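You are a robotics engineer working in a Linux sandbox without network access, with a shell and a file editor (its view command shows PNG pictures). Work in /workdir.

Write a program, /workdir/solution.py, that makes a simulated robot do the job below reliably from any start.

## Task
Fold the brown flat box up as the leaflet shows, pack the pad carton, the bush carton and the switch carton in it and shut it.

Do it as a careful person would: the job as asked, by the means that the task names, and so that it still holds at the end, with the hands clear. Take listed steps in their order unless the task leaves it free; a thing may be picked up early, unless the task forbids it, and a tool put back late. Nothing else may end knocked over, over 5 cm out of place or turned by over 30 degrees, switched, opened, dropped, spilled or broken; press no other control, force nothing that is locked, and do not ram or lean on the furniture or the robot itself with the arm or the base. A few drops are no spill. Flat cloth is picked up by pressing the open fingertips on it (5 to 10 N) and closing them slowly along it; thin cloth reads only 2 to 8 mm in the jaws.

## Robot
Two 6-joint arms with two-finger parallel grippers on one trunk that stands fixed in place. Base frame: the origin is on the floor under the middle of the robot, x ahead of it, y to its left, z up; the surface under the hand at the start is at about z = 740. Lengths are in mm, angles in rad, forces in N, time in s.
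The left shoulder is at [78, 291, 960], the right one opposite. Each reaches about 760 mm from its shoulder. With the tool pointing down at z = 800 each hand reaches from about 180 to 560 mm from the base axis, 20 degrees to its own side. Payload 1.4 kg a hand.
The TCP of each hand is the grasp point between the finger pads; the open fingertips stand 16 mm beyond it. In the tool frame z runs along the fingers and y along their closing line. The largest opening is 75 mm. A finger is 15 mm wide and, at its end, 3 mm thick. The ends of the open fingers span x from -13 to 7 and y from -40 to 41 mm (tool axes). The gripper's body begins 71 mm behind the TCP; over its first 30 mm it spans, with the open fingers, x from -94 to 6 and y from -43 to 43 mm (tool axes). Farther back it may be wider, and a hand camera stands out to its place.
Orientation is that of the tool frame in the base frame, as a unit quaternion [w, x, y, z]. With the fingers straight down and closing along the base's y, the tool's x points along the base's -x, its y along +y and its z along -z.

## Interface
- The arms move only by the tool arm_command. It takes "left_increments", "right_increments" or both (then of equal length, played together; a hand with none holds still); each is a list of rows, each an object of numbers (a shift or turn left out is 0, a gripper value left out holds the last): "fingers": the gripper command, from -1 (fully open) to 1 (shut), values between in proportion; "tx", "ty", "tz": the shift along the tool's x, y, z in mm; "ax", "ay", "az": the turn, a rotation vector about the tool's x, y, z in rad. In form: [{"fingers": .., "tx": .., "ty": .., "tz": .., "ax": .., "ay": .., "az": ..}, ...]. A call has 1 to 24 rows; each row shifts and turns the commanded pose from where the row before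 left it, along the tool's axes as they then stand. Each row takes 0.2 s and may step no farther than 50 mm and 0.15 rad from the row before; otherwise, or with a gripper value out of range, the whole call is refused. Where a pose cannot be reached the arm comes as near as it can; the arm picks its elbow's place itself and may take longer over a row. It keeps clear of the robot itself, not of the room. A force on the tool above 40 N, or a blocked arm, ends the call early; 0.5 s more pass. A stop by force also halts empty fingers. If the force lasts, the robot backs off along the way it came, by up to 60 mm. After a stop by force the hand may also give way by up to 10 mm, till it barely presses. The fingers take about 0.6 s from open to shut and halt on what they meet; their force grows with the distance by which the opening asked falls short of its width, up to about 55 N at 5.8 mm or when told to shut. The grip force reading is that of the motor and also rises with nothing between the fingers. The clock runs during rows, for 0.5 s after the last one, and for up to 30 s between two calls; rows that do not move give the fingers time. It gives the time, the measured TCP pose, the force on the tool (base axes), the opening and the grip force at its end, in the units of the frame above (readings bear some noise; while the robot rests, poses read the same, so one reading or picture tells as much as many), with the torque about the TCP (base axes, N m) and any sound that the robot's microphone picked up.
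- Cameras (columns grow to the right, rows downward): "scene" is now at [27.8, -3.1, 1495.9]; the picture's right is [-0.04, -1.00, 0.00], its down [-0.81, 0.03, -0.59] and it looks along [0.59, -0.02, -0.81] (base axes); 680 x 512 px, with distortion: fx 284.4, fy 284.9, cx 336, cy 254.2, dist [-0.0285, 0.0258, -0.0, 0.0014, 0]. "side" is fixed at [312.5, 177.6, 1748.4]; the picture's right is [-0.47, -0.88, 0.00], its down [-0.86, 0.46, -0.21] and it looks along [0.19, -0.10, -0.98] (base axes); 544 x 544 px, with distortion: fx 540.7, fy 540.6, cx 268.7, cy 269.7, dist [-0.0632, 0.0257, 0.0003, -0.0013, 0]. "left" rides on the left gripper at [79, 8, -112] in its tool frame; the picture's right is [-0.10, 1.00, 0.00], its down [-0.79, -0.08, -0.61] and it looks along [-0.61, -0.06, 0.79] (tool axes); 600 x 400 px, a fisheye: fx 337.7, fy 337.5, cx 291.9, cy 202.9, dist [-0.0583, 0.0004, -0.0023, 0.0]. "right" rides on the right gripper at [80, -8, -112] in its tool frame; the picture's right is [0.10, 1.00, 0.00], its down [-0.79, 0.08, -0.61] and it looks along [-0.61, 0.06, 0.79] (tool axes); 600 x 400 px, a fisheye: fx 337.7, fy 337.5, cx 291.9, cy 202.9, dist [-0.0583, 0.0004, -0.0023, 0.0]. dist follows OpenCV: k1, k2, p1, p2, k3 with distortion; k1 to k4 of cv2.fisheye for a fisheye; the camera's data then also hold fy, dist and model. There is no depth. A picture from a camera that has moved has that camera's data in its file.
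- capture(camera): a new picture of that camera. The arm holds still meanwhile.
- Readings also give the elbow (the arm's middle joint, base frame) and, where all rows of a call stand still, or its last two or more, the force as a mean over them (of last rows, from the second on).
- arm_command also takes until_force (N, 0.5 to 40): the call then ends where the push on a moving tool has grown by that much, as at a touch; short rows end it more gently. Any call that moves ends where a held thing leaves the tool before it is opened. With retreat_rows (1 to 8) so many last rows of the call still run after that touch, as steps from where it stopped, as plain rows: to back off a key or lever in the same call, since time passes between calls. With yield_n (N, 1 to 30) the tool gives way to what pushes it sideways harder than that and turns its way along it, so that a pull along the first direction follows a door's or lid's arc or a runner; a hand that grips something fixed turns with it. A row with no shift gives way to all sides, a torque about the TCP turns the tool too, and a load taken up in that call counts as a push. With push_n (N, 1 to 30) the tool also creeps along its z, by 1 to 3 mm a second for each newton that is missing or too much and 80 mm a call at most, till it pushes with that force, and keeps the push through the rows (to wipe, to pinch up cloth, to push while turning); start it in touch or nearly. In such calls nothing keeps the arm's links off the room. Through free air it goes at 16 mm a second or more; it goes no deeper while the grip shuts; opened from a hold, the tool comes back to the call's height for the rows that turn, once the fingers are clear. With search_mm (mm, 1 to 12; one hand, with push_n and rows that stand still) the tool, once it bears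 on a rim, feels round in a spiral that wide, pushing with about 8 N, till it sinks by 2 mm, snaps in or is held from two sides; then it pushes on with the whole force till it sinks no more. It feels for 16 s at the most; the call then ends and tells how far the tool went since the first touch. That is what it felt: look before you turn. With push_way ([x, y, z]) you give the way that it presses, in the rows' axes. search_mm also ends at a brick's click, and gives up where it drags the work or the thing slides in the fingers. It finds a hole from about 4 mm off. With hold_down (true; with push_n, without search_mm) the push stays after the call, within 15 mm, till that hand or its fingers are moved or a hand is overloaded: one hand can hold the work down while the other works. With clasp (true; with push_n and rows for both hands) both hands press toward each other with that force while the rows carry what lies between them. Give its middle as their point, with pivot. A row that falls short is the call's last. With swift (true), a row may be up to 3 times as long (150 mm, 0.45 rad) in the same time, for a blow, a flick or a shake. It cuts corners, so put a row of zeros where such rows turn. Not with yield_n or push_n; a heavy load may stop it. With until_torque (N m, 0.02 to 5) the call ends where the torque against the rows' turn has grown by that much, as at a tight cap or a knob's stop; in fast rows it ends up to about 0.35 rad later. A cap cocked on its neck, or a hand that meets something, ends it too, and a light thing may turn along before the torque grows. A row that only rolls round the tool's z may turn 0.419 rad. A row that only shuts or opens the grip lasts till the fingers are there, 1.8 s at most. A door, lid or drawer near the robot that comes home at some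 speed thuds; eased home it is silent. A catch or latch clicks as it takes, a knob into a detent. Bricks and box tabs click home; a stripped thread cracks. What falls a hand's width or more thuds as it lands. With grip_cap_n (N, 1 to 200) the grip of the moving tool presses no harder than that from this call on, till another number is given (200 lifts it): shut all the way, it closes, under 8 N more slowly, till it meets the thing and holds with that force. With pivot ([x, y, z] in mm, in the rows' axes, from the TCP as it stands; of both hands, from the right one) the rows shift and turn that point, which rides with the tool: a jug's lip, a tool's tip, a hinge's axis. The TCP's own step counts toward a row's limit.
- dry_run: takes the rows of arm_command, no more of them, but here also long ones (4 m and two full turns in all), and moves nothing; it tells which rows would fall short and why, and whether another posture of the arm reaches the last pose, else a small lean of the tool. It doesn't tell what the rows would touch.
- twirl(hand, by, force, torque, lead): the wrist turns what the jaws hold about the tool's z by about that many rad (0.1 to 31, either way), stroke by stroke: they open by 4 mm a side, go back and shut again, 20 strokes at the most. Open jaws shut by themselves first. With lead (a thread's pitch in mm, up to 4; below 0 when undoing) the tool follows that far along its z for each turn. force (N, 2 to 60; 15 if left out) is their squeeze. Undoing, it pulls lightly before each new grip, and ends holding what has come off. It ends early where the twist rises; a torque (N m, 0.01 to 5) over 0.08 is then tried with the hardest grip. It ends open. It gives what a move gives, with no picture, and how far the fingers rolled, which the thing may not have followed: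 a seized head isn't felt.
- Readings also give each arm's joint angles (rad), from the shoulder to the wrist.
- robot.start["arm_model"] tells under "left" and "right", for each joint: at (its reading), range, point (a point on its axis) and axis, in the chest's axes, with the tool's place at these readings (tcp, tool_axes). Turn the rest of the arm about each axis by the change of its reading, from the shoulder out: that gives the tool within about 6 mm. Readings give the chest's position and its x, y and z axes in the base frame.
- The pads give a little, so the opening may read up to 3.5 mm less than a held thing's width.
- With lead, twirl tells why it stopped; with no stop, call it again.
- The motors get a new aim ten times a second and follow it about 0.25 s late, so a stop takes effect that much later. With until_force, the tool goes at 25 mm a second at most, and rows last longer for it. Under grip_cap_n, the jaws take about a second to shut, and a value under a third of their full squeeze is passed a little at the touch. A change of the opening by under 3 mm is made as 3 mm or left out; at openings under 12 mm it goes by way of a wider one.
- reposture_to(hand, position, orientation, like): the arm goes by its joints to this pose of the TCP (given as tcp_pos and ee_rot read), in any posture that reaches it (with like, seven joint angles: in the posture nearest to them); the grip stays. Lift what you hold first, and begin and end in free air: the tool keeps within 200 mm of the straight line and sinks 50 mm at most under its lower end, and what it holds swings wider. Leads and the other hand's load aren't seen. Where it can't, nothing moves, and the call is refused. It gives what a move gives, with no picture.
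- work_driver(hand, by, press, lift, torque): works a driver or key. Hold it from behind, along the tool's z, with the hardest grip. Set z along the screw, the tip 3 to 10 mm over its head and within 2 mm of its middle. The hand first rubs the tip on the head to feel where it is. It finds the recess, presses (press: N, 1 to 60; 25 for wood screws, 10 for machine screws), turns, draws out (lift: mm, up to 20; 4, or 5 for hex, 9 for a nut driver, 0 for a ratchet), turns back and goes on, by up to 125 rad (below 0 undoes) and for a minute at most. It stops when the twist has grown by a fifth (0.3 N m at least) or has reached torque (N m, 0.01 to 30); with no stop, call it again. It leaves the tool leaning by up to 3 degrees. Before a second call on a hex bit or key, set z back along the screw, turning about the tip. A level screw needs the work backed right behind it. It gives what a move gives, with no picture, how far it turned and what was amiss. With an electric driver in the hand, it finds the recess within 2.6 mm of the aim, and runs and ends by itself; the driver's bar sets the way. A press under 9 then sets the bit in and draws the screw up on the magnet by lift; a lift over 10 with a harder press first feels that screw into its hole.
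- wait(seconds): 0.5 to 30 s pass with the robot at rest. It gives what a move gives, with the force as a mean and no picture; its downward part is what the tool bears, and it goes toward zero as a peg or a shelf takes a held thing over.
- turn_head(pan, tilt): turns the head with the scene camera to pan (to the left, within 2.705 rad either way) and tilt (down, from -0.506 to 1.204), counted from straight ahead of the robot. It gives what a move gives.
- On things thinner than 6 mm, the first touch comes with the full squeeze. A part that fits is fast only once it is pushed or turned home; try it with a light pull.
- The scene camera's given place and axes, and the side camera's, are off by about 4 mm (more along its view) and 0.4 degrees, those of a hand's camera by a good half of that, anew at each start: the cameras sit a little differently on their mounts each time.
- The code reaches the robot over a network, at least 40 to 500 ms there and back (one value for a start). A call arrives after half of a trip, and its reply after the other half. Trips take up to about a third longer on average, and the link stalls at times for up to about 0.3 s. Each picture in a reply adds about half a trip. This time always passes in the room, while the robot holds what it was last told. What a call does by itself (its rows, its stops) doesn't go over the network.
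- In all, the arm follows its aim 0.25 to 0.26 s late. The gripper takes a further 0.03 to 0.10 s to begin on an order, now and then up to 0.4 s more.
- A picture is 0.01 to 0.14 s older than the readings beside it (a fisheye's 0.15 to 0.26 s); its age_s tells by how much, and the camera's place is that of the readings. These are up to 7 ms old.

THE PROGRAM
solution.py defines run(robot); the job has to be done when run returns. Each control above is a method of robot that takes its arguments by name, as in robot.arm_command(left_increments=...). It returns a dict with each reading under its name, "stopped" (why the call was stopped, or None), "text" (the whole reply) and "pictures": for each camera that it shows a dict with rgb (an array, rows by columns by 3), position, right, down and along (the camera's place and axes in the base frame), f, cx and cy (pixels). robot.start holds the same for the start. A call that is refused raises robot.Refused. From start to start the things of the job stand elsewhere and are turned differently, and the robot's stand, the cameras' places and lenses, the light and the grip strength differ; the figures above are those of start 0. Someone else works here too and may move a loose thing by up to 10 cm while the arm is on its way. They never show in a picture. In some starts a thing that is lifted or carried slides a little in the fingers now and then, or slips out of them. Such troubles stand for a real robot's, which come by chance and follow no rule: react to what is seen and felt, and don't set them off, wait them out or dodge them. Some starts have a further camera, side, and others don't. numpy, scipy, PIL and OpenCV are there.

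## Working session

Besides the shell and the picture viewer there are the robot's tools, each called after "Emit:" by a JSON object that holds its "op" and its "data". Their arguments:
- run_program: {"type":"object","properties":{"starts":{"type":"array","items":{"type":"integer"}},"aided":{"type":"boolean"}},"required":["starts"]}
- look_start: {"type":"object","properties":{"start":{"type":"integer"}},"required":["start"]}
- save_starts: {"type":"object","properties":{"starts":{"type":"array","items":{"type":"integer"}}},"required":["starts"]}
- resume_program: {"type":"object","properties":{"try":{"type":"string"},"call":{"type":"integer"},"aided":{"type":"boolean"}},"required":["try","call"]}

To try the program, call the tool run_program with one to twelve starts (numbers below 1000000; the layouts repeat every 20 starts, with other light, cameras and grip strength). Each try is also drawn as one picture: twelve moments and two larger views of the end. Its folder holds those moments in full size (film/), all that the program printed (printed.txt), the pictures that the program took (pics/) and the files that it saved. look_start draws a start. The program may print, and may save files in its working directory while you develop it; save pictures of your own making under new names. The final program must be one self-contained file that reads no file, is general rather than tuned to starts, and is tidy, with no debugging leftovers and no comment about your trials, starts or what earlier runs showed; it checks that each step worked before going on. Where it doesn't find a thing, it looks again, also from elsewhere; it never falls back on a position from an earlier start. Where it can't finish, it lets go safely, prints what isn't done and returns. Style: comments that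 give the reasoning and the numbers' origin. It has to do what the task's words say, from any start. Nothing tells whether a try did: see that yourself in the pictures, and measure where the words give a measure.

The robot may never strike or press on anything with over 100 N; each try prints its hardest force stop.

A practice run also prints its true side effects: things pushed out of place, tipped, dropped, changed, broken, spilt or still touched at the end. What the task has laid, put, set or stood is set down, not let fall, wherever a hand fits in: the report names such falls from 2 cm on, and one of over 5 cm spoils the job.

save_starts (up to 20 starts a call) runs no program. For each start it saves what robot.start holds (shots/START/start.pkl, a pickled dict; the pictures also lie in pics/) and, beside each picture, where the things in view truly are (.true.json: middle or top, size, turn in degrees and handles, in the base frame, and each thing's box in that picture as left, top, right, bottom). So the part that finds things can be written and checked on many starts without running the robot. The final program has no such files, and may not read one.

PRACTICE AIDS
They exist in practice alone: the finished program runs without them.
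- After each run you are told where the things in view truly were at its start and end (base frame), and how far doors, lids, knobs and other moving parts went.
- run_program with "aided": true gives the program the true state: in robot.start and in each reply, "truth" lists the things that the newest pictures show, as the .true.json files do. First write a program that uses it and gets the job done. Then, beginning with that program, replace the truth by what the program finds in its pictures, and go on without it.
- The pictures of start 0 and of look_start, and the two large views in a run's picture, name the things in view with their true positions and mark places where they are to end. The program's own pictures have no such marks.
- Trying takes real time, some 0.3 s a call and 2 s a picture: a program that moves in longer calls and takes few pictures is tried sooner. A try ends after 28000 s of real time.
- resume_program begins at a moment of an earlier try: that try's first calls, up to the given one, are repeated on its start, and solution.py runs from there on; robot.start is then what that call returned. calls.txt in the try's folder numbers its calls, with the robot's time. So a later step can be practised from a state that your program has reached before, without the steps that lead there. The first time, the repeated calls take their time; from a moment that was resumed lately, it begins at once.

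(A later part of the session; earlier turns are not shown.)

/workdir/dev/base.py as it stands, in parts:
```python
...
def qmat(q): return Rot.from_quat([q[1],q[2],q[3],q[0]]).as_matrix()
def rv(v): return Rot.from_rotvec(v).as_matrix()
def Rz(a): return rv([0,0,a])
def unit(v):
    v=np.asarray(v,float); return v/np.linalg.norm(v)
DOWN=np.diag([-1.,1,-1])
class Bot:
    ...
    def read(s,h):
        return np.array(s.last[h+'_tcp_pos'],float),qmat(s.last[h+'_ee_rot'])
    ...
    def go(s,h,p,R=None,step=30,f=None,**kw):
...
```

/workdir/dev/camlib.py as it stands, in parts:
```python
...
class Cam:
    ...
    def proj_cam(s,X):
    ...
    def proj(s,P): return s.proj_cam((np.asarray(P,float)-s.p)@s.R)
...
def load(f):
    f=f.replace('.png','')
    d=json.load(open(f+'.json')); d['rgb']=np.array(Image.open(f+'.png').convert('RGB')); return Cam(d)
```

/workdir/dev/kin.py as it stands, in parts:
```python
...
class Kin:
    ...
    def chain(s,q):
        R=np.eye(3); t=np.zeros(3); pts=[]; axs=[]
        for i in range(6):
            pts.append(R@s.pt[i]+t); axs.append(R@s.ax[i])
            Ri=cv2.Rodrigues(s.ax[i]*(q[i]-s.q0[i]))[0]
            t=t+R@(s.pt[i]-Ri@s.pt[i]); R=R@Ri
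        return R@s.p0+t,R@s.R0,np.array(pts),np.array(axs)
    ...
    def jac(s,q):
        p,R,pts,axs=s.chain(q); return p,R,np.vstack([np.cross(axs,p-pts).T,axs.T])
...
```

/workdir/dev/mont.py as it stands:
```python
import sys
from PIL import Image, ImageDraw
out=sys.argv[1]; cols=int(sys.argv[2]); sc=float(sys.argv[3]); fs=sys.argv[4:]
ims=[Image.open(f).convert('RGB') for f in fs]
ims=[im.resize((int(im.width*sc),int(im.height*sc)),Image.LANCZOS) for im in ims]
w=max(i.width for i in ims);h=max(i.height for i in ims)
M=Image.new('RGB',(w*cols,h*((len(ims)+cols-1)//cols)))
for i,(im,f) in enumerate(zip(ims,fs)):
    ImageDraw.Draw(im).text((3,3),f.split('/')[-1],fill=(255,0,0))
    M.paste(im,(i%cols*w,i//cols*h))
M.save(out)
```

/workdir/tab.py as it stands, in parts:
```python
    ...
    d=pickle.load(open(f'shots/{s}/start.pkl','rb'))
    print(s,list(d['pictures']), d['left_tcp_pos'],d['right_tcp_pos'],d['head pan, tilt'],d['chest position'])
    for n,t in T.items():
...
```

```bash
cd /workdir; cat > dev/fit0.py <<'E'
import sys; sys.path.insert(0,'dev')
exec(open('dev/base.py').read()); exec(open('dev/kin.py').read())
from camlib import *
import pickle
from scipy.ndimage import map_coordinates
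HALF=[(0,-177.5),(38,-177.5),(42,-180),(70,-180),(74,-177.5),(95,-177.5),(98.5,-129.8),(99,-122.5),(103.5,-122.5),(103.5,-127),(140,-127),(150.5,-109),(150.5,-68),(152.4,-68),(152.4,68),(150.5,68),(150.5,109),(140,127),(103.5,127),(97,128),(97,130),(111,139),(121,150),(140,178),(140,233),(97,248),(97,255.5),(92,255.5),(80,298),(0,298)]
OUT=np.array(HALF+[(-x,y) for x,y in HALF[::-1]][1:-1],float)
def samples(poly,step=4):
    P=[];N=[]
    for a,b in zip(poly,np.roll(poly,-1,0)):
        L=np.linalg.norm(b-a)
        if L<9: continue
        t=(b-a)/L
        for u in np.linspace(3.5,L-3.5,max(1,int(L/step))): P.append(a+t*u); N.append([t[1],-t[0]])
    z=np.zeros((len(P),1)); return np.hstack([P,z]),np.hstack([N,z])
SP,SN=samples(OUT)
def chroma(rgb):
    f=cv2.GaussianBlur(rgb.astype('f4'),(0,0),.8)
    return (f[...,0]-f[...,2])/(f.sum(-1)+10), f.mean(-1)
def fit(c,tb,Rb,ranges=(40,25,12,6,4,4),ret=False):
    ch,lum=chroma(c.rgb); h,w=ch.shape
    dark=cv2.dilate((lum<95).astype('u1'),np.ones((5,5)))
    W=SP@Rb.T+tb; Nw=SN@Rb.T
    W=W.copy()
    for rg in ranges:
        vis=((c.p-W)*Nw).sum(1)>0
        Wz=W.copy(); Wz[:,2]=np.where(vis,740,743)
        uv=c.proj(Wz); t=c.proj(Wz+np.cross([0,0,1],Nw))-uv; n=np.stack([t[:,1],-t[:,0]],1); n/=np.linalg.norm(n,axis=1)[:,None]
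        n*=np.sign(((c.proj(Wz+Nw)-uv)*n).sum(1))[:,None]
        s=np.arange(-rg-3,rg+3.1,.5); Q=uv[:,None]+n[:,None]*s[None,:,None]
        pr=map_coordinates(ch,[Q[...,1],Q[...,0]],order=1,cval=np.nan)
        bad=map_coordinates(dark,[Q[...,1],Q[...,0]],order=0,cval=1)>0
        pr[bad]=np.nan
        g=np.nan_to_num(pr[:,:-6]-pr[:,6:],nan=-1); sc=s[3:-3]
        i=(g*(1-.3*np.abs(sc)/rg)).argmax(1).clip(1,len(sc)-2); a=np.arange(len(i))
        g0,g1,g2=g[a,i-1],g[a,i],g[a,i+1]
        ok=(g1>.04)&(g0>0)&(g2>0)
        d=sc[i]+.5*np.clip(.5*(g0-g2)/np.minimum(g0-2*g1+g2,-1e-6),-1,1)
        tgt=uv+n*d[:,None]
        for it in range(4):
            def res(x):
                return ((c.proj_cam((Wz[ok]-c.p-x[:3])@(rv(x[3:])@c.R))-tgt[ok])*n[ok]).sum(1)
            r=res(np.zeros(6)); Jm=np.stack([(res(e*1e-4)-r)/1e-4 for e in np.eye(6)],1)
            sg=max(rg/4,.8); wt=1/(1+(r/sg)**2)**2
            H=Jm.T@(Jm*wt[:,None]); dx=-np.linalg.solve(H+np.diag([1,1,1,3e4,3e4,3e4])*sg**2*.02,Jm.T@(wt*r))
            c.p=c.p+dx[:3]; c.R=rv(dx[3:])@c.R
    r=res(np.zeros(6))
    if ret: return ok,r,uv,n,d
    return ok.sum(),np.median(np.abs(r)),np.sqrt(np.diag(np.linalg.inv(H+1e-9*np.eye(6))))*.4
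def truth_pose(T):
    T={t['name']:t for t in T}
    M={'':(0,0),' lid':(0,189),' lid flap':(0,276.5),' inner wall':(0,-154.6),' wall top':(0,-126.3),' front wall':(0,-97.3),' back wall':(0,97),' left side':(-127.2,0),' right side':(127.2,0)}
    A=[];B=[]
    for k,v in M.items():
        if 'brown flat box'+k in T: A.append(v);B.append(T['brown flat box'+k]['centre'][:2])
    A=np.array(A)@[1,1j];B=np.array(B)@[1,1j]
    a=np.angle(((B-B.mean())*np.conj(A-A.mean())).sum()); t=B.mean()-A.mean()*np.exp(1j*a)
    return np.array([t.real,t.imag,741.5]),Rz(a)
if __name__=='__main__':
  for run in sys.argv[1:]:
    log=pickle.load(open(f'runs/{run}/log.pkl','rb'))
    tb,Rb=truth_pose(log[1][2]['truth']); print(tb,Rb[0])
    out=[];tiles=[];RES=[]
    for cn,rd,r in log:
        c=Cam(r['pictures'][cn]); p0,R0=c.p.copy(),c.R.copy()
        n,m,sd=fit(c,tb,Rb)
        dR=c.R@R0.T
        if cn in('left','right'):
            p=np.array(rd[cn+'_tcp_pos']); pt=c.p+dR@(p-p0)
            print(cn,n,'%.2f'%m,'dtcp',pt-p,'drot',np.degrees(Rot.from_matrix(dR).as_rotvec()),'sd %.2f %.2f'%(sd[:3].max(),np.degrees(sd[3:].max())))
            out.append(dict(h=cn,q=np.array(rd[cn+'_joint angles'])[J],p=p,R=qmat(rd[cn+'_ee_rot']),pt=pt,dR=dR,n=n,m=m,sd=sd,cam=(p0,R0),F=rd[cn+'_ft_force']))
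            im=c.rgb.copy()
            for u in c.proj(SP@Rb.T+tb): cv2.circle(im,tuple(int(v) for v in u),1,(255,0,0),-1)
            tiles.append(im)
        else: print(cn,n,m,c.p-p0,np.degrees(Rot.from_matrix(dR).as_rotvec()))
    pickle.dump(out,open(f'runs/{run}/fit.pkl','wb'))
    Image.fromarray(np.vstack([np.hstack(tiles[i*3:i*3+3]) for i in (0,1,8,9)])).save('pics/m.png')
E
python3 dev/fit0.py 004_start4
```

```text
[295.08 -14.26 741.5 ] [-1.    0.04  0.  ]
scene 263 0.08828548757899618 [ 1.25  5.44 -4.17] [-0.23 -0.33 -0.68]
side 282 0.09916528283337192 [-7.39 -8.99  0.71] [ 0.6  -0.18  0.  ]
left 79 0.14 dtcp [ 8.02  2.73 -2.49] drot [ 3.54  1.44 -0.23] sd 2.31 0.43
left 90 0.11 dtcp [ 3.41  2.35 -5.63] drot [ 2.18  0.38 -1.62] sd 0.40 0.09
left 138 0.12 dtcp [  7.36   8.96 -12.44] drot [ 2.74  0.25 -1.27] sd 0.50 0.09
left 124 0.13 dtcp [  6.58   6.73 -13.56] drot [ 3.98 -0.34 -1.17] sd 0.75 0.12
left 146 0.15 dtcp [  1.06  -1.08 -11.25] drot [ 2.26  0.73 -1.47] sd 0.51 0.06
left 139 0.17 dtcp [ 5.15  6.18 -8.98] drot [ 3.31  0.09 -1.  ] sd 0.65 0.08
left 187 0.18 dtcp [ 2.07  0.95 -6.17] drot [ 2.4   0.89 -1.46] sd 0.49 0.08
left 146 0.10 dtcp [ 7.29  6.8  -8.65] drot [ 2.92 -0.04 -1.11] sd 0.58 0.08
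left 35 0.07 dtcp [-0.77  6.19 -7.21] drot [ 2.08  0.04 -1.71] sd 142.51 49.54
left 58 0.11 dtcp [ 3.48  5.58 -7.53] drot [ 3.19  0.23 -1.47] sd 1.29 0.37
left 172 0.19 dtcp [ 3.61  4.75 -8.62] drot [ 2.18  0.93 -1.66] sd 0.41 0.08
left 184 0.19 dtcp [ 2.37  2.29 -5.1 ] drot [ 2.64  0.56 -0.88] sd 0.38 0.05
left 169 0.22 dtcp [ 5.09  4.26 -5.44] drot [ 2.52  0.55 -1.21] sd 0.25 0.04
left 101 0.12 dtcp [ 6.07  7.26 -8.71] drot [ 3.33  0.2  -1.23] sd 0.35 0.07
left 76 0.21 dtcp [-22.12   7.55   5.02] drot [ 6.31 -3.58  1.75] sd 2.21 0.34
left 113 0.17 dtcp [  4.09   7.72 -13.22] drot [ 4.02 -0.12 -1.24] sd 1.03 0.14
left 139 0.15 dtcp [ 1.33  3.33 -5.93] drot [ 2.2   0.5  -1.54] sd 0.25 0.05
left 147 0.12 dtcp [ 6.1   7.86 -9.88] drot [ 3.73 -0.1  -1.23] sd 0.55 0.11
left 94 0.09 dtcp [  5.8    7.77 -10.78] drot [ 3.99 -0.61 -1.1 ] sd 1.60 0.28
left 94 0.19 dtcp [ 2.67  1.98 -3.86] drot [ 2.06  0.56 -1.53] sd 1.72 0.44
left 191 0.23 dtcp [ 6.19  5.57 -7.79] drot [ 2.99  0.3  -1.29] sd 0.27 0.04
left 181 0.16 dtcp [ 5.24  4.26 -8.13] drot [ 2.35  0.46 -1.6 ] sd 0.65 0.08
right 156 0.09 dtcp [-0.41  0.13 -1.22] drot [ 0.46 -3.15  1.54] sd 0.73 0.11
right 105 0.09 dtcp [-3.39  2.76 -0.91] drot [ 0.44 -3.46  1.01] sd 1.35 0.22
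right 111 0.11 dtcp [-0.97  2.18 -0.18] drot [ 0.86 -2.36  1.83] sd 1.36 0.16
right 132 0.16 dtcp [-1.69  4.22  0.29] drot [ 0.91 -1.91  1.61] sd 0.39 0.07
right 158 0.12 dtcp [-2.12  5.03 -0.41] drot [ 0.39 -2.53  2.09] sd 0.31 0.06
right 107 0.12 dtcp [-3.46  2.76 -1.37] drot [ 0.64 -3.3   1.63] sd 1.44 0.24
right 154 0.14 dtcp [-1.33  1.7  -0.88] drot [ 0.44 -2.75  1.56] sd 0.73 0.13
right 101 0.16 dtcp [-1.16  2.68 -2.54] drot [ 0.97 -2.31  2.  ] sd 1.03 0.17
right 139 0.10 dtcp [-2.85  4.02  1.58] drot [ 0.77 -2.34  1.92] sd 0.34 0.06
right 131 0.09 dtcp [-3.82  1.77  1.25] drot [ 0.37 -3.53  1.65] sd 1.95 0.20
right 150 0.13 dtcp [-3.54  3.82  1.39] drot [ 0.07 -2.09  1.41] sd 1.13 0.14
right 82 0.10 dtcp [-2.5   0.43  3.98] drot [-0.04 -2.3   1.51] sd 1.44 0.24
right 120 0.19 dtcp [-5.08  2.5   2.43] drot [ 0.21 -2.86  2.03] sd 1.10 0.14
right 114 0.37 dtcp [-3.25  3.8  -1.76] drot [ 0.95 -1.59  1.41] sd 0.55 0.11
right 172 0.15 dtcp [-2.22  4.56  1.76] drot [-0.4  -2.81  1.95] sd 0.41 0.08
right 202 0.23 dtcp [-1.48  2.73 -0.79] drot [-0.   -3.78  1.76] sd 0.40 0.08
right 116 0.29 dtcp [-2.34  2.65  2.63] drot [ 0.32 -2.    1.53] sd 0.62 0.11
right 91 0.11 dtcp [ 1.38  2.58 -2.31] drot [ 1.36 -1.72  2.26] sd 0.58 0.09
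right 106 0.27 dtcp [0.45 4.58 1.6 ] drot [ 0.7  -1.92  2.56] sd 0.54 0.08
right 152 0.10 dtcp [-3.52  5.67 -0.81] drot [ 0.61 -2.16  2.02] sd 0.56 0.08
right 88 0.14 dtcp [-4.15  2.73  0.88] drot [ 0.46 -3.27  1.7 ] sd 1.38 0.20
right 131 0.20 dtcp [-1.17  2.28 -2.21] drot [ 1.15 -1.75  2.08] sd 0.73 0.13
```

View /workdir/pics/m.png

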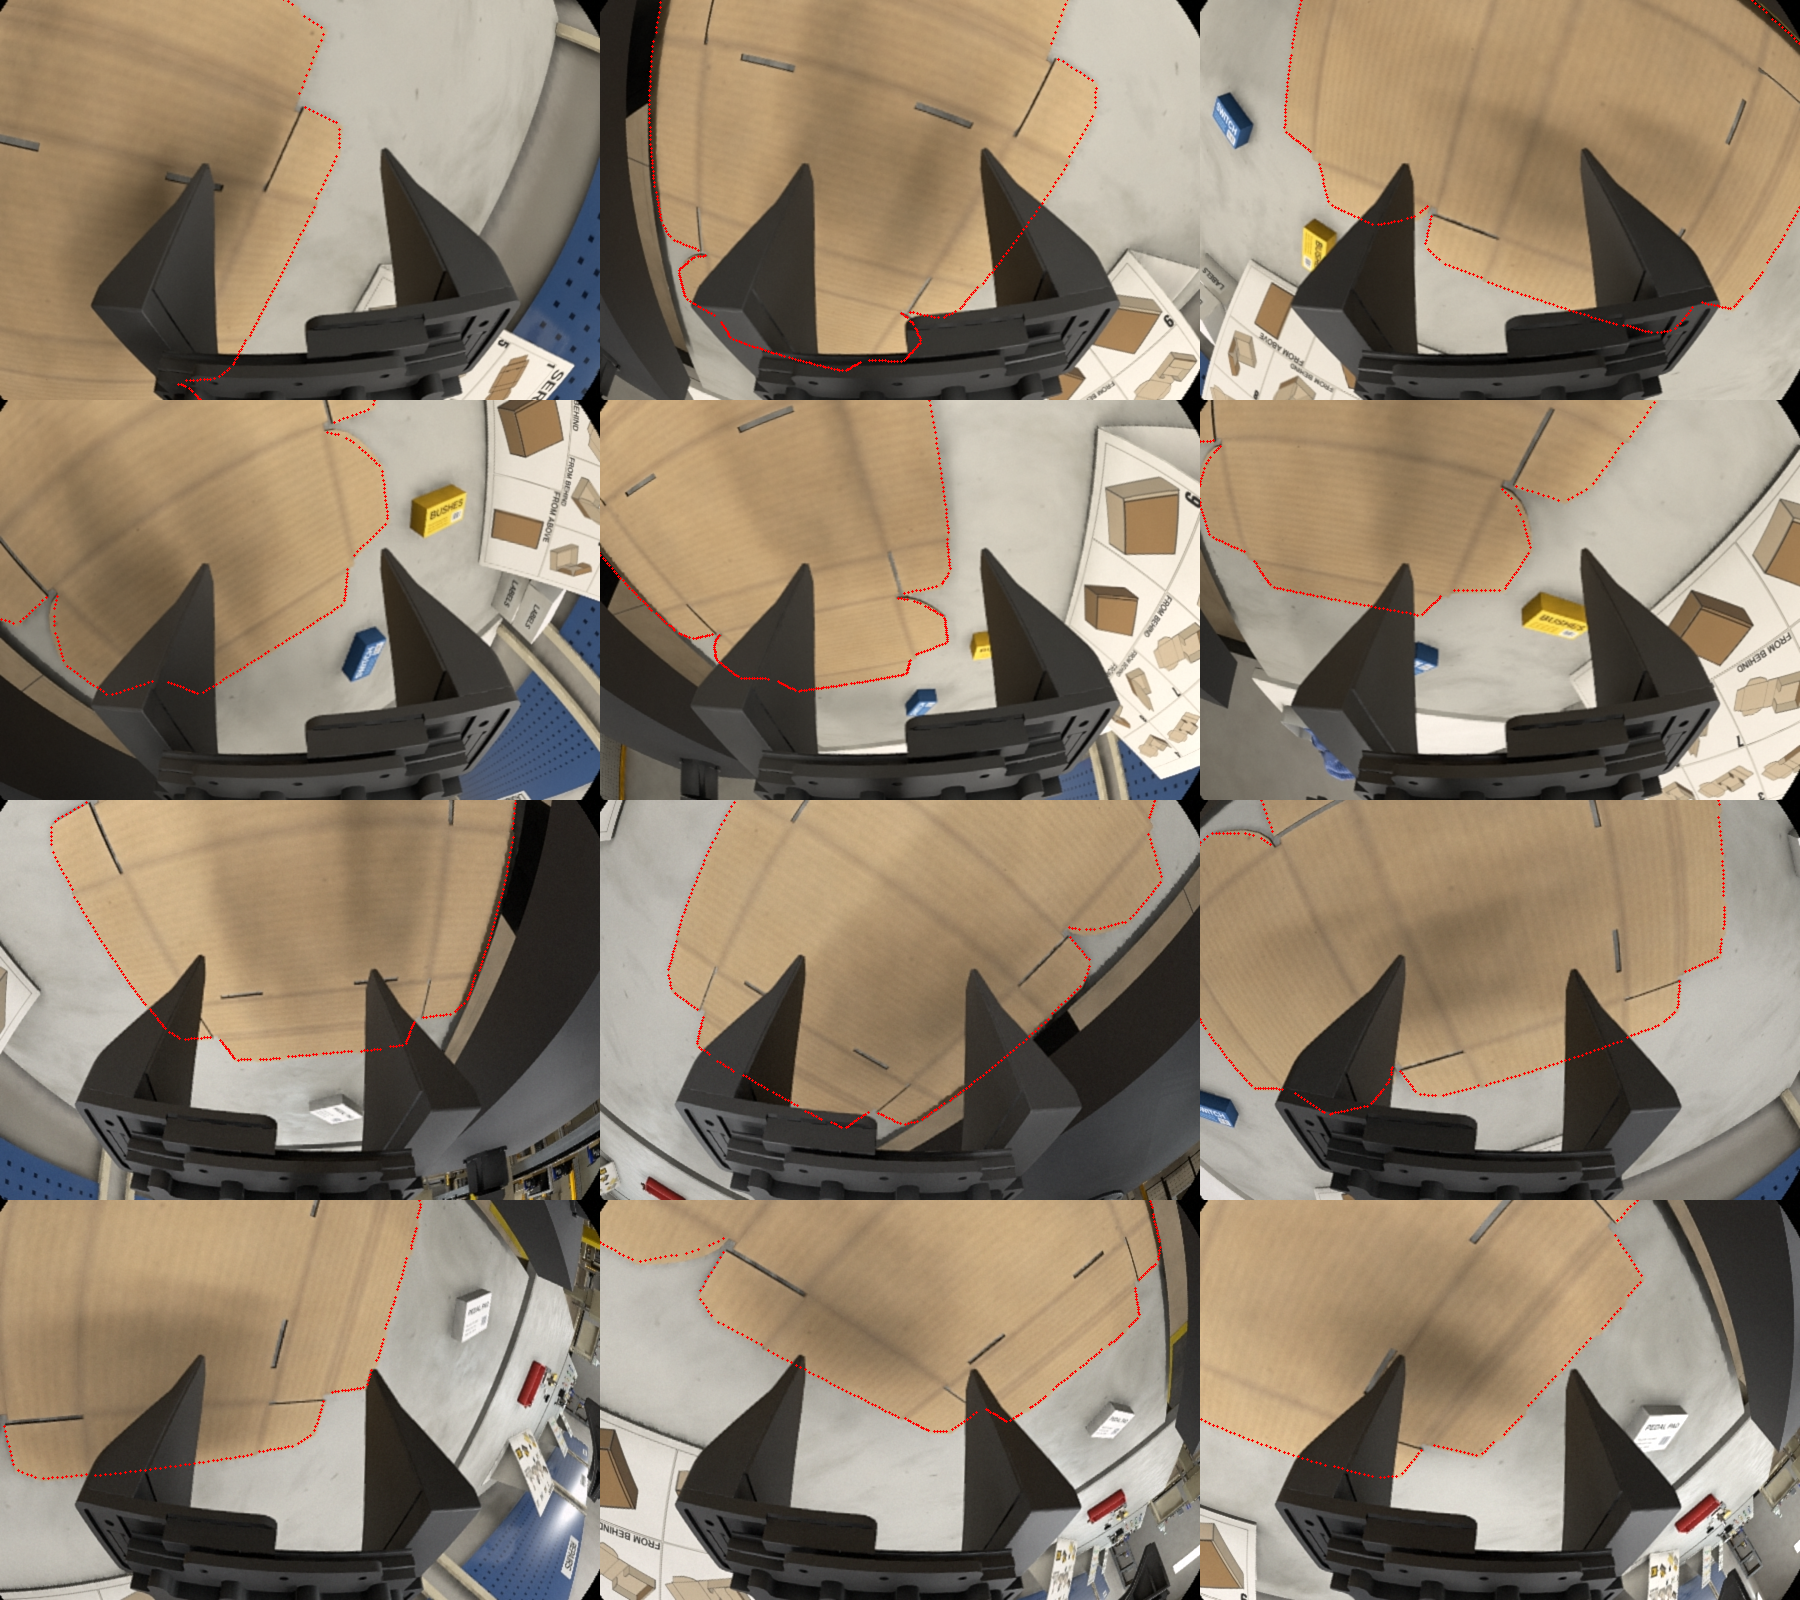

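```bash
cd /workdir; python3 dev/fit0.py 004_start24 >/dev/null; cat > dev/errm.py <<'E'
import sys; sys.path.insert(0,'dev')
exec(open('dev/base.py').read()); exec(open('dev/kin.py').read())
import pickle
d=pickle.load(open('shots/4/start.pkl','rb'))
def sk(v): return np.array([[0,-v[2],v[1]],[v[2],0,-v[0]],[-v[1],v[0],0]])
def grav(K,q):
    p,R,pts,axs=K.chain(q)
    ms=[(1,(pts[1]+pts[2])/2,1.47),(2,(pts[2]+pts[3])/2,.98),(3,pts[4],.47),(4,pts[5],.4),(5,p+R@[-35,0,-100],.7)]
    t=np.zeros(6)
    for l,c,m in ms:
        for i in range(l+1): t[i]+=axs[i]@np.cross(c-pts[i],[0,0,-9.81*m])/1000
    return t
for run in('004_start4','004_start24'):
  D=pickle.load(open(f'runs/{run}/fit.pkl','rb'))
  for h in('left','right'):
    K=Kin(d,h); X=[x for x in D if x['h']==h and x['sd'][:3].max()<2 and x['m']<.3]
    for model in ('off','off+cam','off+cam+grav','off+cam+grav+base'):
        A=[];y=[];W=[]
        for x in X:
            p,R,Jq=K.jac(x['q']); cols=[Jq]
            if 'cam' in model: cols.append(np.block([[R,0*R],[0*R,R]]))
            if 'grav' in model: cols.append((Jq*grav(K,x['q']))[:,1:5])
            if 'base' in model: cols.append(np.block([[np.eye(3),-sk(p-K.pt[0])],[0*R,np.eye(3)]])[:,:5])
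            A.append(np.hstack(cols)); y.append(np.r_[x['pt']-x['p'],Rot.from_matrix(x['dR']).as_rotvec()]); W.append(1/np.r_[[x['sd'][:3].max()+.3]*3,[x['sd'][3:].max()+.001]*3])
        A=np.vstack(A);y=np.concatenate(y);W=np.concatenate(W)
        pr=np.r_[[.04]*6,[2]*3,[.005]*3,[.03]*4,[3]*3,[.005]*2][:A.shape[1]]
        th=np.linalg.solve((A.T*W**2)@A+np.diag(1/pr**2),(A.T*W**2)@y); r=(y-A@th).reshape(-1,6)
        print(run,h,model,len(X),'rms',r[:,:3].std(0),np.degrees(r[:,3:].std(0)),'| q',np.degrees(th[:6]),'cam',th[6:9],np.degrees(th[9:12]),'g',np.degrees(th[12:16]),th[16:])
E
python3 dev/errm.py
```

```text
004_start4 left off 19 rms [2.06 3.34 2.38] [0.36 0.26 0.19] | q [-0.3   2.57 -2.41  2.32  1.12 -1.86] cam [] [] g [] []
004_start4 left off+cam 19 rms [1.11 2.52 1.79] [0.33 0.31 0.19] | q [-0.64  1.8  -2.12  2.94  1.03 -2.15] cam [-3.32 -2.26  4.55] [-0.13 -0.1   0.07] g [] []
004_start4 left off+cam+grav 19 rms [1.03 2.26 1.84] [0.26 0.2  0.19] | q [-0.66  0.86 -2.    2.84  1.08 -2.17] cam [-4.04 -2.34  6.34] [-0.11 -0.21  0.07] g [ 0.06 -0.01  0.97 -0.61] []
004_start4 left off+cam+grav+base 19 rms [0.61 1.37 1.17] [0.17 0.17 0.18] | q [-0.03  0.44  0.31  1.18  0.29 -1.42] cam [-4.2  -1.48  3.09] [-0.1  -0.19  0.05] g [0.04 0.12 0.65 0.11] [ 9.17 -2.77  0.31  0.   -0.02]
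004_start4 right off 21 rms [1.69 2.06 1.82] [0.29 0.33 0.37] | q [ 1.01 -1.52  2.16 -2.82  0.84 -1.1 ] cam [] [] g [] []
004_start4 right off+cam 21 rms [1.48 1.86 1.52] [0.29 0.26 0.36] | q [ 0.95 -0.97  1.72 -2.77  0.92 -1.16] cam [ 1.53  1.7  -1.48] [-0.07 -0.28 -0.04] g [] []
004_start4 right off+cam+grav 21 rms [1.59 1.62 1.54] [0.27 0.23 0.36] | q [ 0.96 -1.39 -0.14 -2.7   0.94 -1.13] cam [ 1.09  1.52 -0.31] [-0.08 -0.28 -0.04] g [0.02 0.41 0.3  0.04] []
004_start4 right off+cam+grav+base 21 rms [1.31 1.06 1.16] [0.25 0.16 0.3 ] | q [ 0.13 -0.87  0.11 -2.09 -0.11 -1.77] cam [ 2.    1.31 -0.84] [ 0.11 -0.21 -0.05] g [0.04 0.13 0.2  0.36] [-5.07  1.59 -1.69 -0.01 -0.01]
004_start24 left off 18 rms [1.35 3.05 2.17] [0.46 0.4  0.24] | q [-0.5   2.15 -2.43  2.79  1.4  -1.83] cam [] [] g [] []
004_start24 left off+cam 18 rms [1.2  2.69 1.84] [0.4  0.36 0.23] | q [-0.65  1.8  -2.13  3.09  1.06 -1.96] cam [-2.65  0.47  1.4 ] [-0.48 -0.21  0.02] g [] []
004_start24 left off+cam+grav 18 rms [1.11 2.52 1.84] [0.35 0.26 0.23] | q [-0.67  0.98 -3.    3.06  1.1  -1.98] cam [-3.29  0.42  3.39] [-0.46 -0.28  0.02] g [ 0.05  0.19  0.73 -0.38] []
004_start24 left off+cam+grav+base 18 rms [0.68 1.64 1.23] [0.29 0.23 0.25] | q [-0.23  0.78 -0.79  1.41  0.28 -1.41] cam [-3.36  1.16  0.68] [-0.47 -0.26  0.  ] g [0.02 0.31 0.43 0.21] [ 7.83 -3.07  1.21  0.   -0.02]
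004_start24 right off 20 rms [2.32 2.01 1.24] [0.37 0.37 0.37] | q [ 1.1  -0.6   1.65 -3.12  0.69 -1.03] cam [] [] g [] []
004_start24 right off+cam 20 rms [1.24 2.05 1.21] [0.34 0.25 0.39] | q [ 1.08 -0.88  2.   -3.08  0.92 -1.05] cam [-2.85  1.21  0.3 ] [-0.3  -0.17 -0.04] g [] []
004_start24 right off+cam+grav 20 rms [1.31 1.78 1.42] [0.28 0.24 0.39] | q [ 1.1  -1.03 -0.14 -3.09  0.94 -1.02] cam [-3.18  1.07  1.16] [-0.31 -0.16 -0.03] g [-0.01  0.47  0.34  0.11] []
004_start24 right off+cam+grav+base 20 rms [0.9  1.1  0.98] [0.22 0.17 0.35] | q [ 0.19 -0.17 -0.34 -1.84  0.   -1.76] cam [-2.21  1.04  1.04] [-0.12 -0.1  -0.04] g [0.02 0.1  0.37 0.42] [-7.05  0.87 -3.61 -0.01 -0.01]
```

```bash
cd /workdir; cat > dev/errm2.py <<'E'
exec(open('dev/errm.py').read().split('for run in')[0])
I=np.eye(3);Z=0*I
def feats(K,x,model):
    p,R,Jq=K.jac(x['q']); q=x['q']; cols=[];pr=[]
    def add(c,s): cols.append(c); pr.extend(np.broadcast_to(s,c.shape[1]))
    g=grav(K,q)
    for m in model.split('+'):
        if m=='off': add(Jq,.04)
        if m=='cam': add(np.block([[R,Z],[Z,R]]),[2]*3+[.005]*3)
        if m=='tool': add(np.block([[R,Z],[Z,R]]),[10]*3+[.05]*3)
        if m=='grav': add((Jq*g)[:,1:5],.02)
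        if m=='base': add(np.block([[I,-sk(p-K.pt[0])],[Z,I]]),[10]*3+[.05]*3)
        if m=='brot': add(np.block([[-sk(p-K.pt[0])],[I]]),.05)
        if m=='gain': add(Jq*(q-[0.7,.6,1.6,.9,1.57,0]),.03)
        if m=='sin': add(Jq*np.sin(q),.03); add(Jq*np.cos(q),.03)
        if m=='wrot': add(np.vstack([Z,I]),.05)
        if m=='aff': add(np.vstack([np.kron(I,(p-[330,0,830])[None]),np.zeros((3,9))]),.03)
        if m=='raff': add(np.vstack([np.zeros((3,9)),np.kron(I,(p-[330,0,830])[None])]),.0001)
        if m=='dir': add(Jq*x['dir'],.01)
        if m=='sg': add((Jq*np.tanh(g/.1))[:,1:],.01)
        if m=='axes':
            _,_,pts,axs=K.chain(q)
            for i in range(1,5):
                for u in (np.cross(axs[i],unit(pts[i+1]-pts[i])),np.cross(axs[i],np.cross(axs[i],unit(pts[i+1]-pts[i])))):
                    add(np.r_[np.cross(u,p-pts[i]),u][:,None],.01)
    return np.hstack(cols),np.array(pr)
for model in ('off+cam+grav','off+cam+grav+brot','off+cam+grav+base','off+cam+grav+gain','off+cam+grav+sin','off+cam+grav+dir','off+cam+grav+sg','off+cam+grav+axes','cam+base','cam+base+grav','cam+base+wrot','cam+base+wrot+grav','cam+base+wrot+aff','cam+base+wrot+aff+raff','tool+base+wrot+aff+raff','off+cam+grav+base+gain','off+cam+grav+base+gain+wrot','off+cam+grav+base+gain+wrot+dir'):
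  print('%-34s'%model,end='')
  for run in('004_start4','004_start24'):
    D=pickle.load(open(f'runs/{run}/fit.pkl','rb'))
    for a,b in zip(D[:-1],D[1:]): b['dir']=np.sign(b['q']-a['q'])
    D[0]['dir']=np.zeros(6)
    for h in('left','right'):
        K=Kin(d,h); X=[x for x in D if x['h']==h and x['sd'][:3].max()<1.5 and x['m']<.25]
        A=[];y=[];W=[]
        for x in X:
            a,pr=feats(K,x,model); A.append(a); y.append(np.r_[x['pt']-x['p'],Rot.from_matrix(x['dR']).as_rotvec()]); W.append(1/np.r_[[x['sd'][:3].max()+.4]*3,[x['sd'][3:].max()+.001]*3])
        A=np.array(A);y=np.array(y);W=np.array(W); rs=[]
        for i in range(len(X)):
            k=np.arange(len(X))!=i; a=A[k].reshape(-1,len(pr)); w=W[k].ravel()
            th=np.linalg.solve((a.T*w**2)@a+np.diag(1/pr**2),(a.T*w**2)@y[k].ravel()); rs.append(y[i]-A[i]@th)
        rs=np.array(rs); print(' %.2f mm %.2f deg |'%(np.sqrt((rs[:,:3]**2).mean()),np.degrees(np.sqrt((rs[:,3:]**2).mean()))),end='')
  print()
E
python3 dev/errm2.py
```

```text
off+cam+grav                       2.04 mm 0.22 deg | 1.74 mm 0.35 deg | 2.36 mm 0.31 deg | 1.58 mm 0.36 deg |
off+cam+grav+brot                  1.72 mm 0.21 deg | 1.61 mm 0.28 deg | 2.03 mm 0.30 deg | 1.56 mm 0.29 deg |
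off+cam+grav+base                  1.35 mm 0.18 deg | 1.47 mm 0.28 deg | 1.72 mm 0.32 deg | 1.17 mm 0.26 deg |
off+cam+grav+gain                  1.83 mm 0.25 deg | 1.84 mm 0.34 deg | 2.14 mm 0.33 deg | 1.65 mm 0.35 deg |
off+cam+grav+sin                   2.06 mm 0.27 deg | 1.89 mm 0.35 deg | 2.55 mm 0.35 deg | 1.72 mm 0.37 deg |
off+cam+grav+dir                   1.82 mm 0.23 deg | 1.83 mm 0.35 deg | 2.09 mm 0.30 deg | 1.72 mm 0.34 deg |
off+cam+grav+sg                    2.01 mm 0.23 deg | 1.76 mm 0.34 deg | 2.39 mm 0.33 deg | 1.61 mm 0.36 deg |
off+cam+grav+axes                  1.97 mm 0.23 deg | 1.69 mm 0.33 deg | 2.22 mm 0.31 deg | 1.46 mm 0.33 deg |
cam+base                           2.27 mm 0.41 deg | 1.76 mm 0.35 deg | 2.61 mm 0.45 deg | 1.66 mm 0.32 deg |
cam+base+grav                      1.41 mm 0.19 deg | 1.69 mm 0.30 deg | 1.62 mm 0.31 deg | 1.38 mm 0.27 deg |
cam+base+wrot                      2.22 mm 0.41 deg | 1.79 mm 0.36 deg | 2.57 mm 0.46 deg | 1.67 mm 0.32 deg |
cam+base+wrot+grav                 1.43 mm 0.19 deg | 1.69 mm 0.32 deg | 1.64 mm 0.32 deg | 1.38 mm 0.29 deg |
cam+base+wrot+aff                  1.38 mm 0.41 deg | 1.63 mm 0.36 deg | 1.54 mm 0.46 deg | 1.60 mm 0.32 deg |
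cam+base+wrot+aff+raff             1.38 mm 0.26 deg | 1.63 mm 0.38 deg | 1.54 mm 0.34 deg | 1.60 mm 0.35 deg |
tool+base+wrot+aff+raff            1.39 mm 0.25 deg | 1.63 mm 0.37 deg | 1.58 mm 0.33 deg | 1.61 mm 0.34 deg |
off+cam+grav+base+gain             1.14 mm 0.18 deg | 1.47 mm 0.27 deg | 1.52 mm 0.32 deg | 1.17 mm 0.24 deg |
off+cam+grav+base+gain+wrot        1.19 mm 0.19 deg | 1.56 mm 0.28 deg | 1.48 mm 0.33 deg | 1.23 mm 0.25 deg |
off+cam+grav+base+gain+wrot+dir    1.12 mm 0.15 deg | 1.49 mm 0.29 deg | 1.50 mm 0.27 deg | 1.17 mm 0.21 deg |
```

```bash
cd /workdir; sed -i 's/^        print(h,.cmd.*$/        LOG(h,"cmd",np.array(p),"err",pm-p,"F",s.last[h+"_ft_force"],s.last["stopped"])/' dev/base.py; cat >> dev/base.py <<'E'
_f=open('log.txt','w')
def LOG(*a): print(*a,file=_f,flush=True)
E
cat > dev/e3.py <<'E'
import pickle
def run(robot):
    b=Bot(robot); log=[]
    def snap(c):
        r=robot.capture(camera=c); log.append((c,b.last,r))
    b.go('left',[367,200,900],DOWN)
    az=np.arctan2(.81,.59)
    b.go('right',[296,-100,900],DOWN)
    b.go('right',[296,24,905],Rz(az)@rv([0,-1.2,0])@DOWN)
    b.go('left',[367,200,805],DOWN)
    b.go('left',[360,115,805],Rz(az-np.pi/2)@DOWN); snap('right'); snap('left')
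    b.go('left',[360,115,805],Rz(az-np.pi/2)@DOWN,f=1); b.go('left',[360,115,805]); snap('right'); snap('left')
    b.go('left',[360,115,805],Rz(az-np.pi/4)@DOWN,f=-1)
    b.go('left',[350,100,805],Rz(az)@DOWN); snap('right')
    b.go('left',[350,100,805],Rz(az)@DOWN,f=1); b.go('left',[350,100,805]); snap('right')
    pickle.dump(log,open('log.pkl','wb'))
E
cat dev/base.py dev/kin.py dev/e3.py > solution.py
```

```text
(no output)
```

Emit:
{"op": "run_program", "data": {"starts": [4], "aided": true}}

```text
start 4: the program ran to its end; ended at 23 s after 17 calls; force stops 0; side effects: none; picture: runs/005_start4/film.png
truly, at the start (base frame, mm): brown flat box middle [295.0, -14.0, 741.0], turned -178.0 degrees; pad carton middle [271.0, 326.0, 748.0], turned 116.0 degrees; brown flat box inside top [295.0, -16.0, 743.0], turned -178.0 degrees; bush carton middle [503.0, -250.0, 750.0], turned -6.0 degrees; switch carton middle [396.0, -402.0, 751.0], turned 65.0 degrees; brown flat box front wall middle [291.0, 83.0, 741.0], turned to -0.0 degrees (shut 90.0, open 0.0); brown flat box wall top middle [290.0, 112.0, 741.0], turned to -0.0 degrees (shut 90.0, open 0.0); brown flat box left lid wing middle [419.0, -202.0, 741.0], turned to 0.0 degrees (shut 90.0, open 0.0); brown flat box inner wall middle [289.0, 140.0, 741.0], turned to -0.0 degrees (shut 90.0, open 0.0); brown flat box lid middle [303.0, -203.0, 741.0], turned to 0.0 degrees (shut 90.0, open 0.0); brown flat box left front ear middle [418.0, 89.0, 741.0], turned to -0.0 degrees (shut 90.0, open 0.0); brown flat box left back ear middle [426.0, -106.0, 741.0], turned to 0.0 degrees (shut 90.0, open 0.0); brown flat box back wall middle [299.0, -111.0, 741.0], turned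 to -0.0 degrees (shut 90.0, open 0.0); brown flat box lid flap middle [306.0, -291.0, 741.0], turned to 0.0 degrees (shut 90.0, open 0.0); brown flat box left side middle [422.0, -9.0, 741.0], turned to 0.0 degrees (shut 90.0, open 0.0); brown flat box right front ear middle [164.0, 78.0, 741.0], turned to -0.0 degrees (shut 90.0, open 0.0)
truly, at the end (base frame, mm): brown flat box middle [295.0, -14.0, 741.0], turned -178.0 degrees; pad carton middle [271.0, 326.0, 748.0], turned 116.0 degrees; brown flat box inside top [295.0, -16.0, 743.0], turned -178.0 degrees; bush carton middle [503.0, -250.0, 750.0], turned -6.0 degrees; switch carton middle [396.0, -402.0, 751.0], turned 65.0 degrees; brown flat box wall top middle [290.0, 112.0, 741.0], turned to -0.0 degrees (shut 90.0, open 0.0); brown flat box front wall middle [291.0, 83.0, 741.0], turned to -0.0 degrees (shut 90.0, open 0.0); brown flat box inner wall middle [289.0, 140.0, 741.0], turned to -0.0 degrees (shut 90.0, open 0.0); brown flat box left front ear middle [418.0, 89.0, 741.0], turned to -0.0 degrees (shut 90.0, open 0.0); brown flat box left side middle [422.0, -9.0, 741.0], turned to 0.0 degrees (shut 90.0, open 0.0); brown flat box right front ear middle [164.0, 78.0, 741.0], turned to -0.0 degrees (shut 90.0, open 0.0); brown flat box right side middle [168.0, -19.0, 741.0], turned to 0.0 degrees (shut 90.0, open 0.0); brown flat box back wall middle [299.0, -111.0, 741.0], turned to -0.0 degrees (shut 90.0, open 0.0); brown flat box left back ear middle [426.0, -106.0, 741.0], turned to 0.0 degrees (shut 90.0, open 0.0); brown flat box right back ear middle [172.0, -116.0, 741.0], turned to 0.0 degrees (shut 90.0, open 0.0); brown flat box lid middle [303.0, -203.0, 741.0], turned to 0.0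 degrees (shut 90.0, open 0.0)
truly, parts that move: brown flat box front wall turns from 90 (shut) to 0 (open) degrees: -0 at the start, -0 to -0 on the way, -0 at the end; brown flat box wall top turns from 90 (shut) to 0 (open) degrees: -0 at the start, -0 to -0 on the way, -0 at the end; brown flat box left lid wing turns from 90 (shut) to 0 (open) degrees: 0 at the start, 0 to 0 on the way, 0 at the end; brown flat box inner wall turns from 90 (shut) to 0 (open) degrees: -0 at the start, -0 to -0 on the way, -0 at the end; brown flat box lid turns from 90 (shut) to 0 (open) degrees: 0 at the start, 0 to 0 on the way, 0 at the end; brown flat box left front ear turns from 90 (shut) to 0 (open) degrees: -0 at the start, -0 to -0 on the way, -0 at the end; brown flat box left back ear turns from 90 (shut) to 0 (open) degrees: 0 at the start, 0 to 0 on the way, 0 at the end; brown flat box back wall turns from 90 (shut) to 0 (open) degrees: -0 at the start, -0 to -0 on the way, -0 at the end
```

```bash
cd /workdir; R=$(ls -d runs/* | tail -1); cat $R/log.txt; python3 dev/mont.py pics/m.png 2 1.6 $(ls $R/pics/*_right.png | tail -4)
```

```text
left cmd [367 200 900] err [ 0.8 -2.9  4.2] F [-1.1, -1.4, 0.0] None
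right cmd [ 296 -100  900] err [ 1.8  0.4 -1. ] F [-0.3, -2.3, 0.2] None
right cmd [296  24 905] err [ 3.3 -0.1  3.7] F [0.4, -0.8, 2.0] None
left cmd [367 200 805] err [ 2.1 -2.4  4.2] F [0.4, -1.5, 1.0] None
left cmd [360 115 805] err [-0.1  0.   1.6] F [-3.9, 2.8, -0.7] None
left cmd [360 115 805] err [ 1.  -0.4  1.7] F [0.4, -0.1, 0.8] None
left cmd [360 115 805] err [ 1.  -0.4  1.7] F [0.8, -0.5, 1.1] None
left cmd [360 115 805] err [-1.8 -1.3 -4.2] F [2.3, -1.2, -0.7] None
left cmd [350 100 805] err [-1.5  1.9 -4.3] F [-0.4, 0.0, 0.0] None
left cmd [350 100 805] err [ 0.1  2.5 -3.8] F [-0.2, 0.7, -0.3] None
left cmd [350 100 805] err [-0.4  1.9 -3.6] F [1.0, -0.5, -0.5] None
```

View /workdir/pics/m.png

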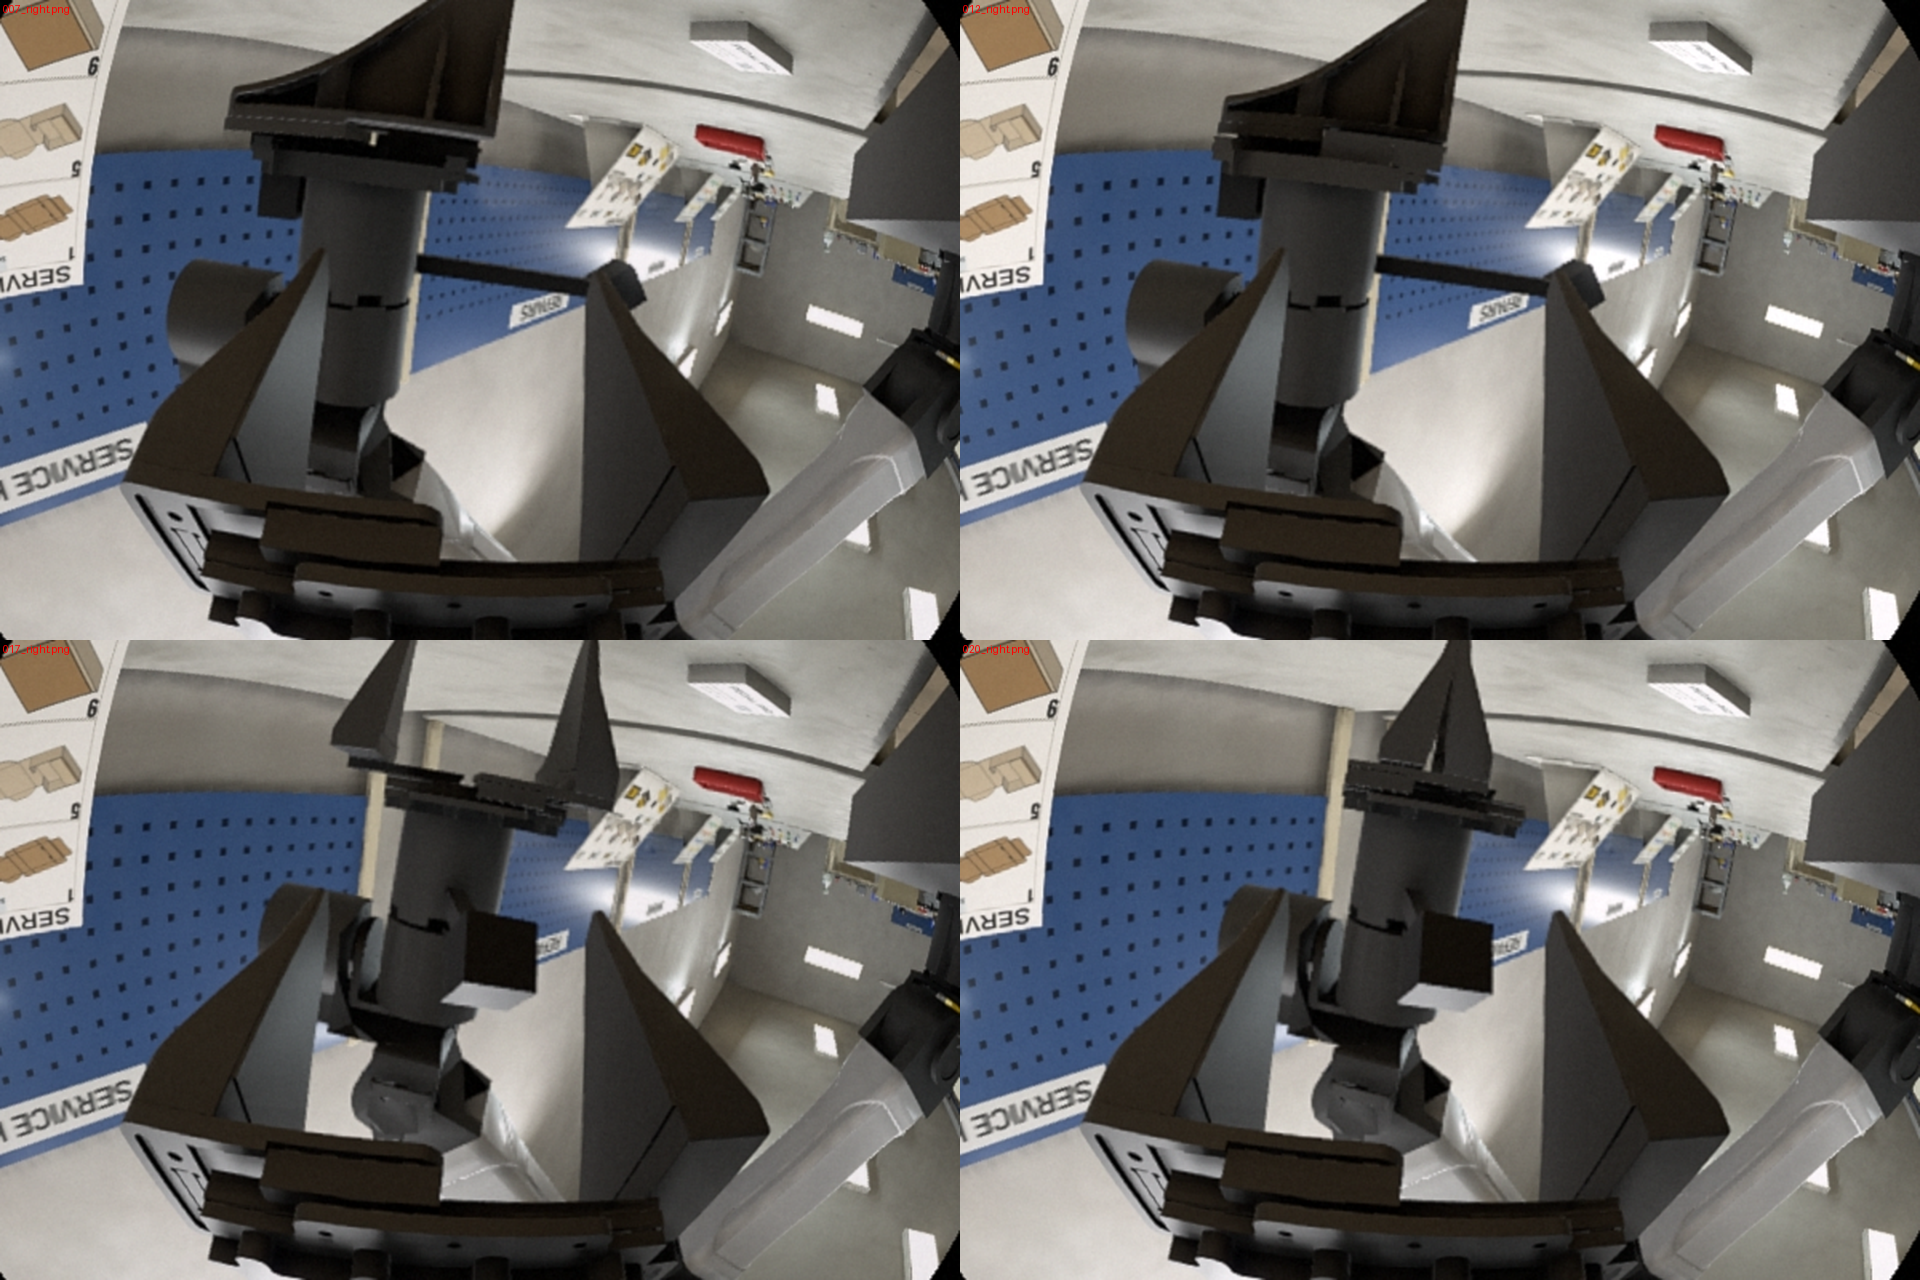

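```bash
cd /workdir; sed -i 's/805\]/855]/g' dev/e3.py; cat dev/base.py dev/kin.py dev/e3.py > solution.py
cat > dev/grip.py <<'E'
exec(open('dev/errm2.py').read().split('for model in')[0])
from camlib import *
def model(run,h,mod='off+cam+grav+base+gain'):
    D=pickle.load(open(f'runs/{run}/fit.pkl','rb')); K=Kin(d,h); X=[x for x in D if x['h']==h and x['sd'][:3].max()<1.5 and x['m']<.25]
    A=[];y=[];W=[]
    for x in X:
        a,pr=feats(K,x,mod); A.append(a); y.append(np.r_[x['pt']-x['p'],Rot.from_matrix(x['dR']).as_rotvec()]); W.append(1/np.r_[[x['sd'][:3].max()+.4]*3,[x['sd'][3:].max()+.001]*3])
    a=np.vstack(A);w=np.concatenate(W);y=np.concatenate(y)
    th=np.linalg.solve((a.T*w**2)@a+np.diag(1/pr**2),(a.T*w**2)@y)
    def f(q,cam):
        t=th.copy()
        if not cam: t[6:12]=0
        return feats(K,dict(q=q),mod)[0]@t
    return f
if __name__=='__main__':
  F={h:model('004_start4',h) for h in('left','right')}
  log=pickle.load(open(sys.argv[1]+'/log.pkl','rb')); tiles=[]
  for k,(cn,rd,r) in enumerate([l for l in log if l[0]=='right']):
    c=Cam(r['pictures'][cn]); e=F['right'](np.array(rd['right_joint angles'])[J],1); p=np.array(rd['right_tcp_pos'])
    c.p=p+e[:3]+rv(e[3:])@(c.p-p); c.R=rv(e[3:])@c.R
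    e=F['left'](np.array(rd['left_joint angles'])[J],0); p=rd['left_tcp_pos']+e[:3]; R=rv(e[3:])@qmat(rd['left_ee_rot'])
    S=5; a=np.arange(-100,80,1/S); z=np.arange(-110,30,1/S); A,Zz=np.meshgrid(a,z)
    side=np.sign((c.p-p)@R[:,1])
    P=np.stack([A,0*A+side*(38 if k==0 else 0),Zz],-1) if k<2 else np.stack([0*A+5,A,Zz],-1)
    uv=c.proj(P@R.T+p).astype('f4'); im=cv2.remap(c.rgb,uv[...,0],uv[...,1],cv2.INTER_CUBIC); im=(255*(im/255)**.55).astype('u1')
    for v in range(-100,80,10): cv2.line(im,((v+100)*S,0),((v+100)*S,999),(255,0,0) if v==0 else (90,160,255),1); cv2.putText(im,str(v),((v+100)*S,12),0,.4,(255,0,0))
    for v in range(-110,30,10): cv2.line(im,(0,(v+110)*S),(999,(v+110)*S),(255,0,0) if v==0 else (90,160,255),1); cv2.putText(im,str(v),(0,(v+110)*S),0,.4,(255,0,0))
    tiles.append(im)
  Image.fromarray(np.vstack([np.hstack(tiles[:2]),np.hstack(tiles[2:])])).save('pics/m.png')
E
```

```text
(no output)
```

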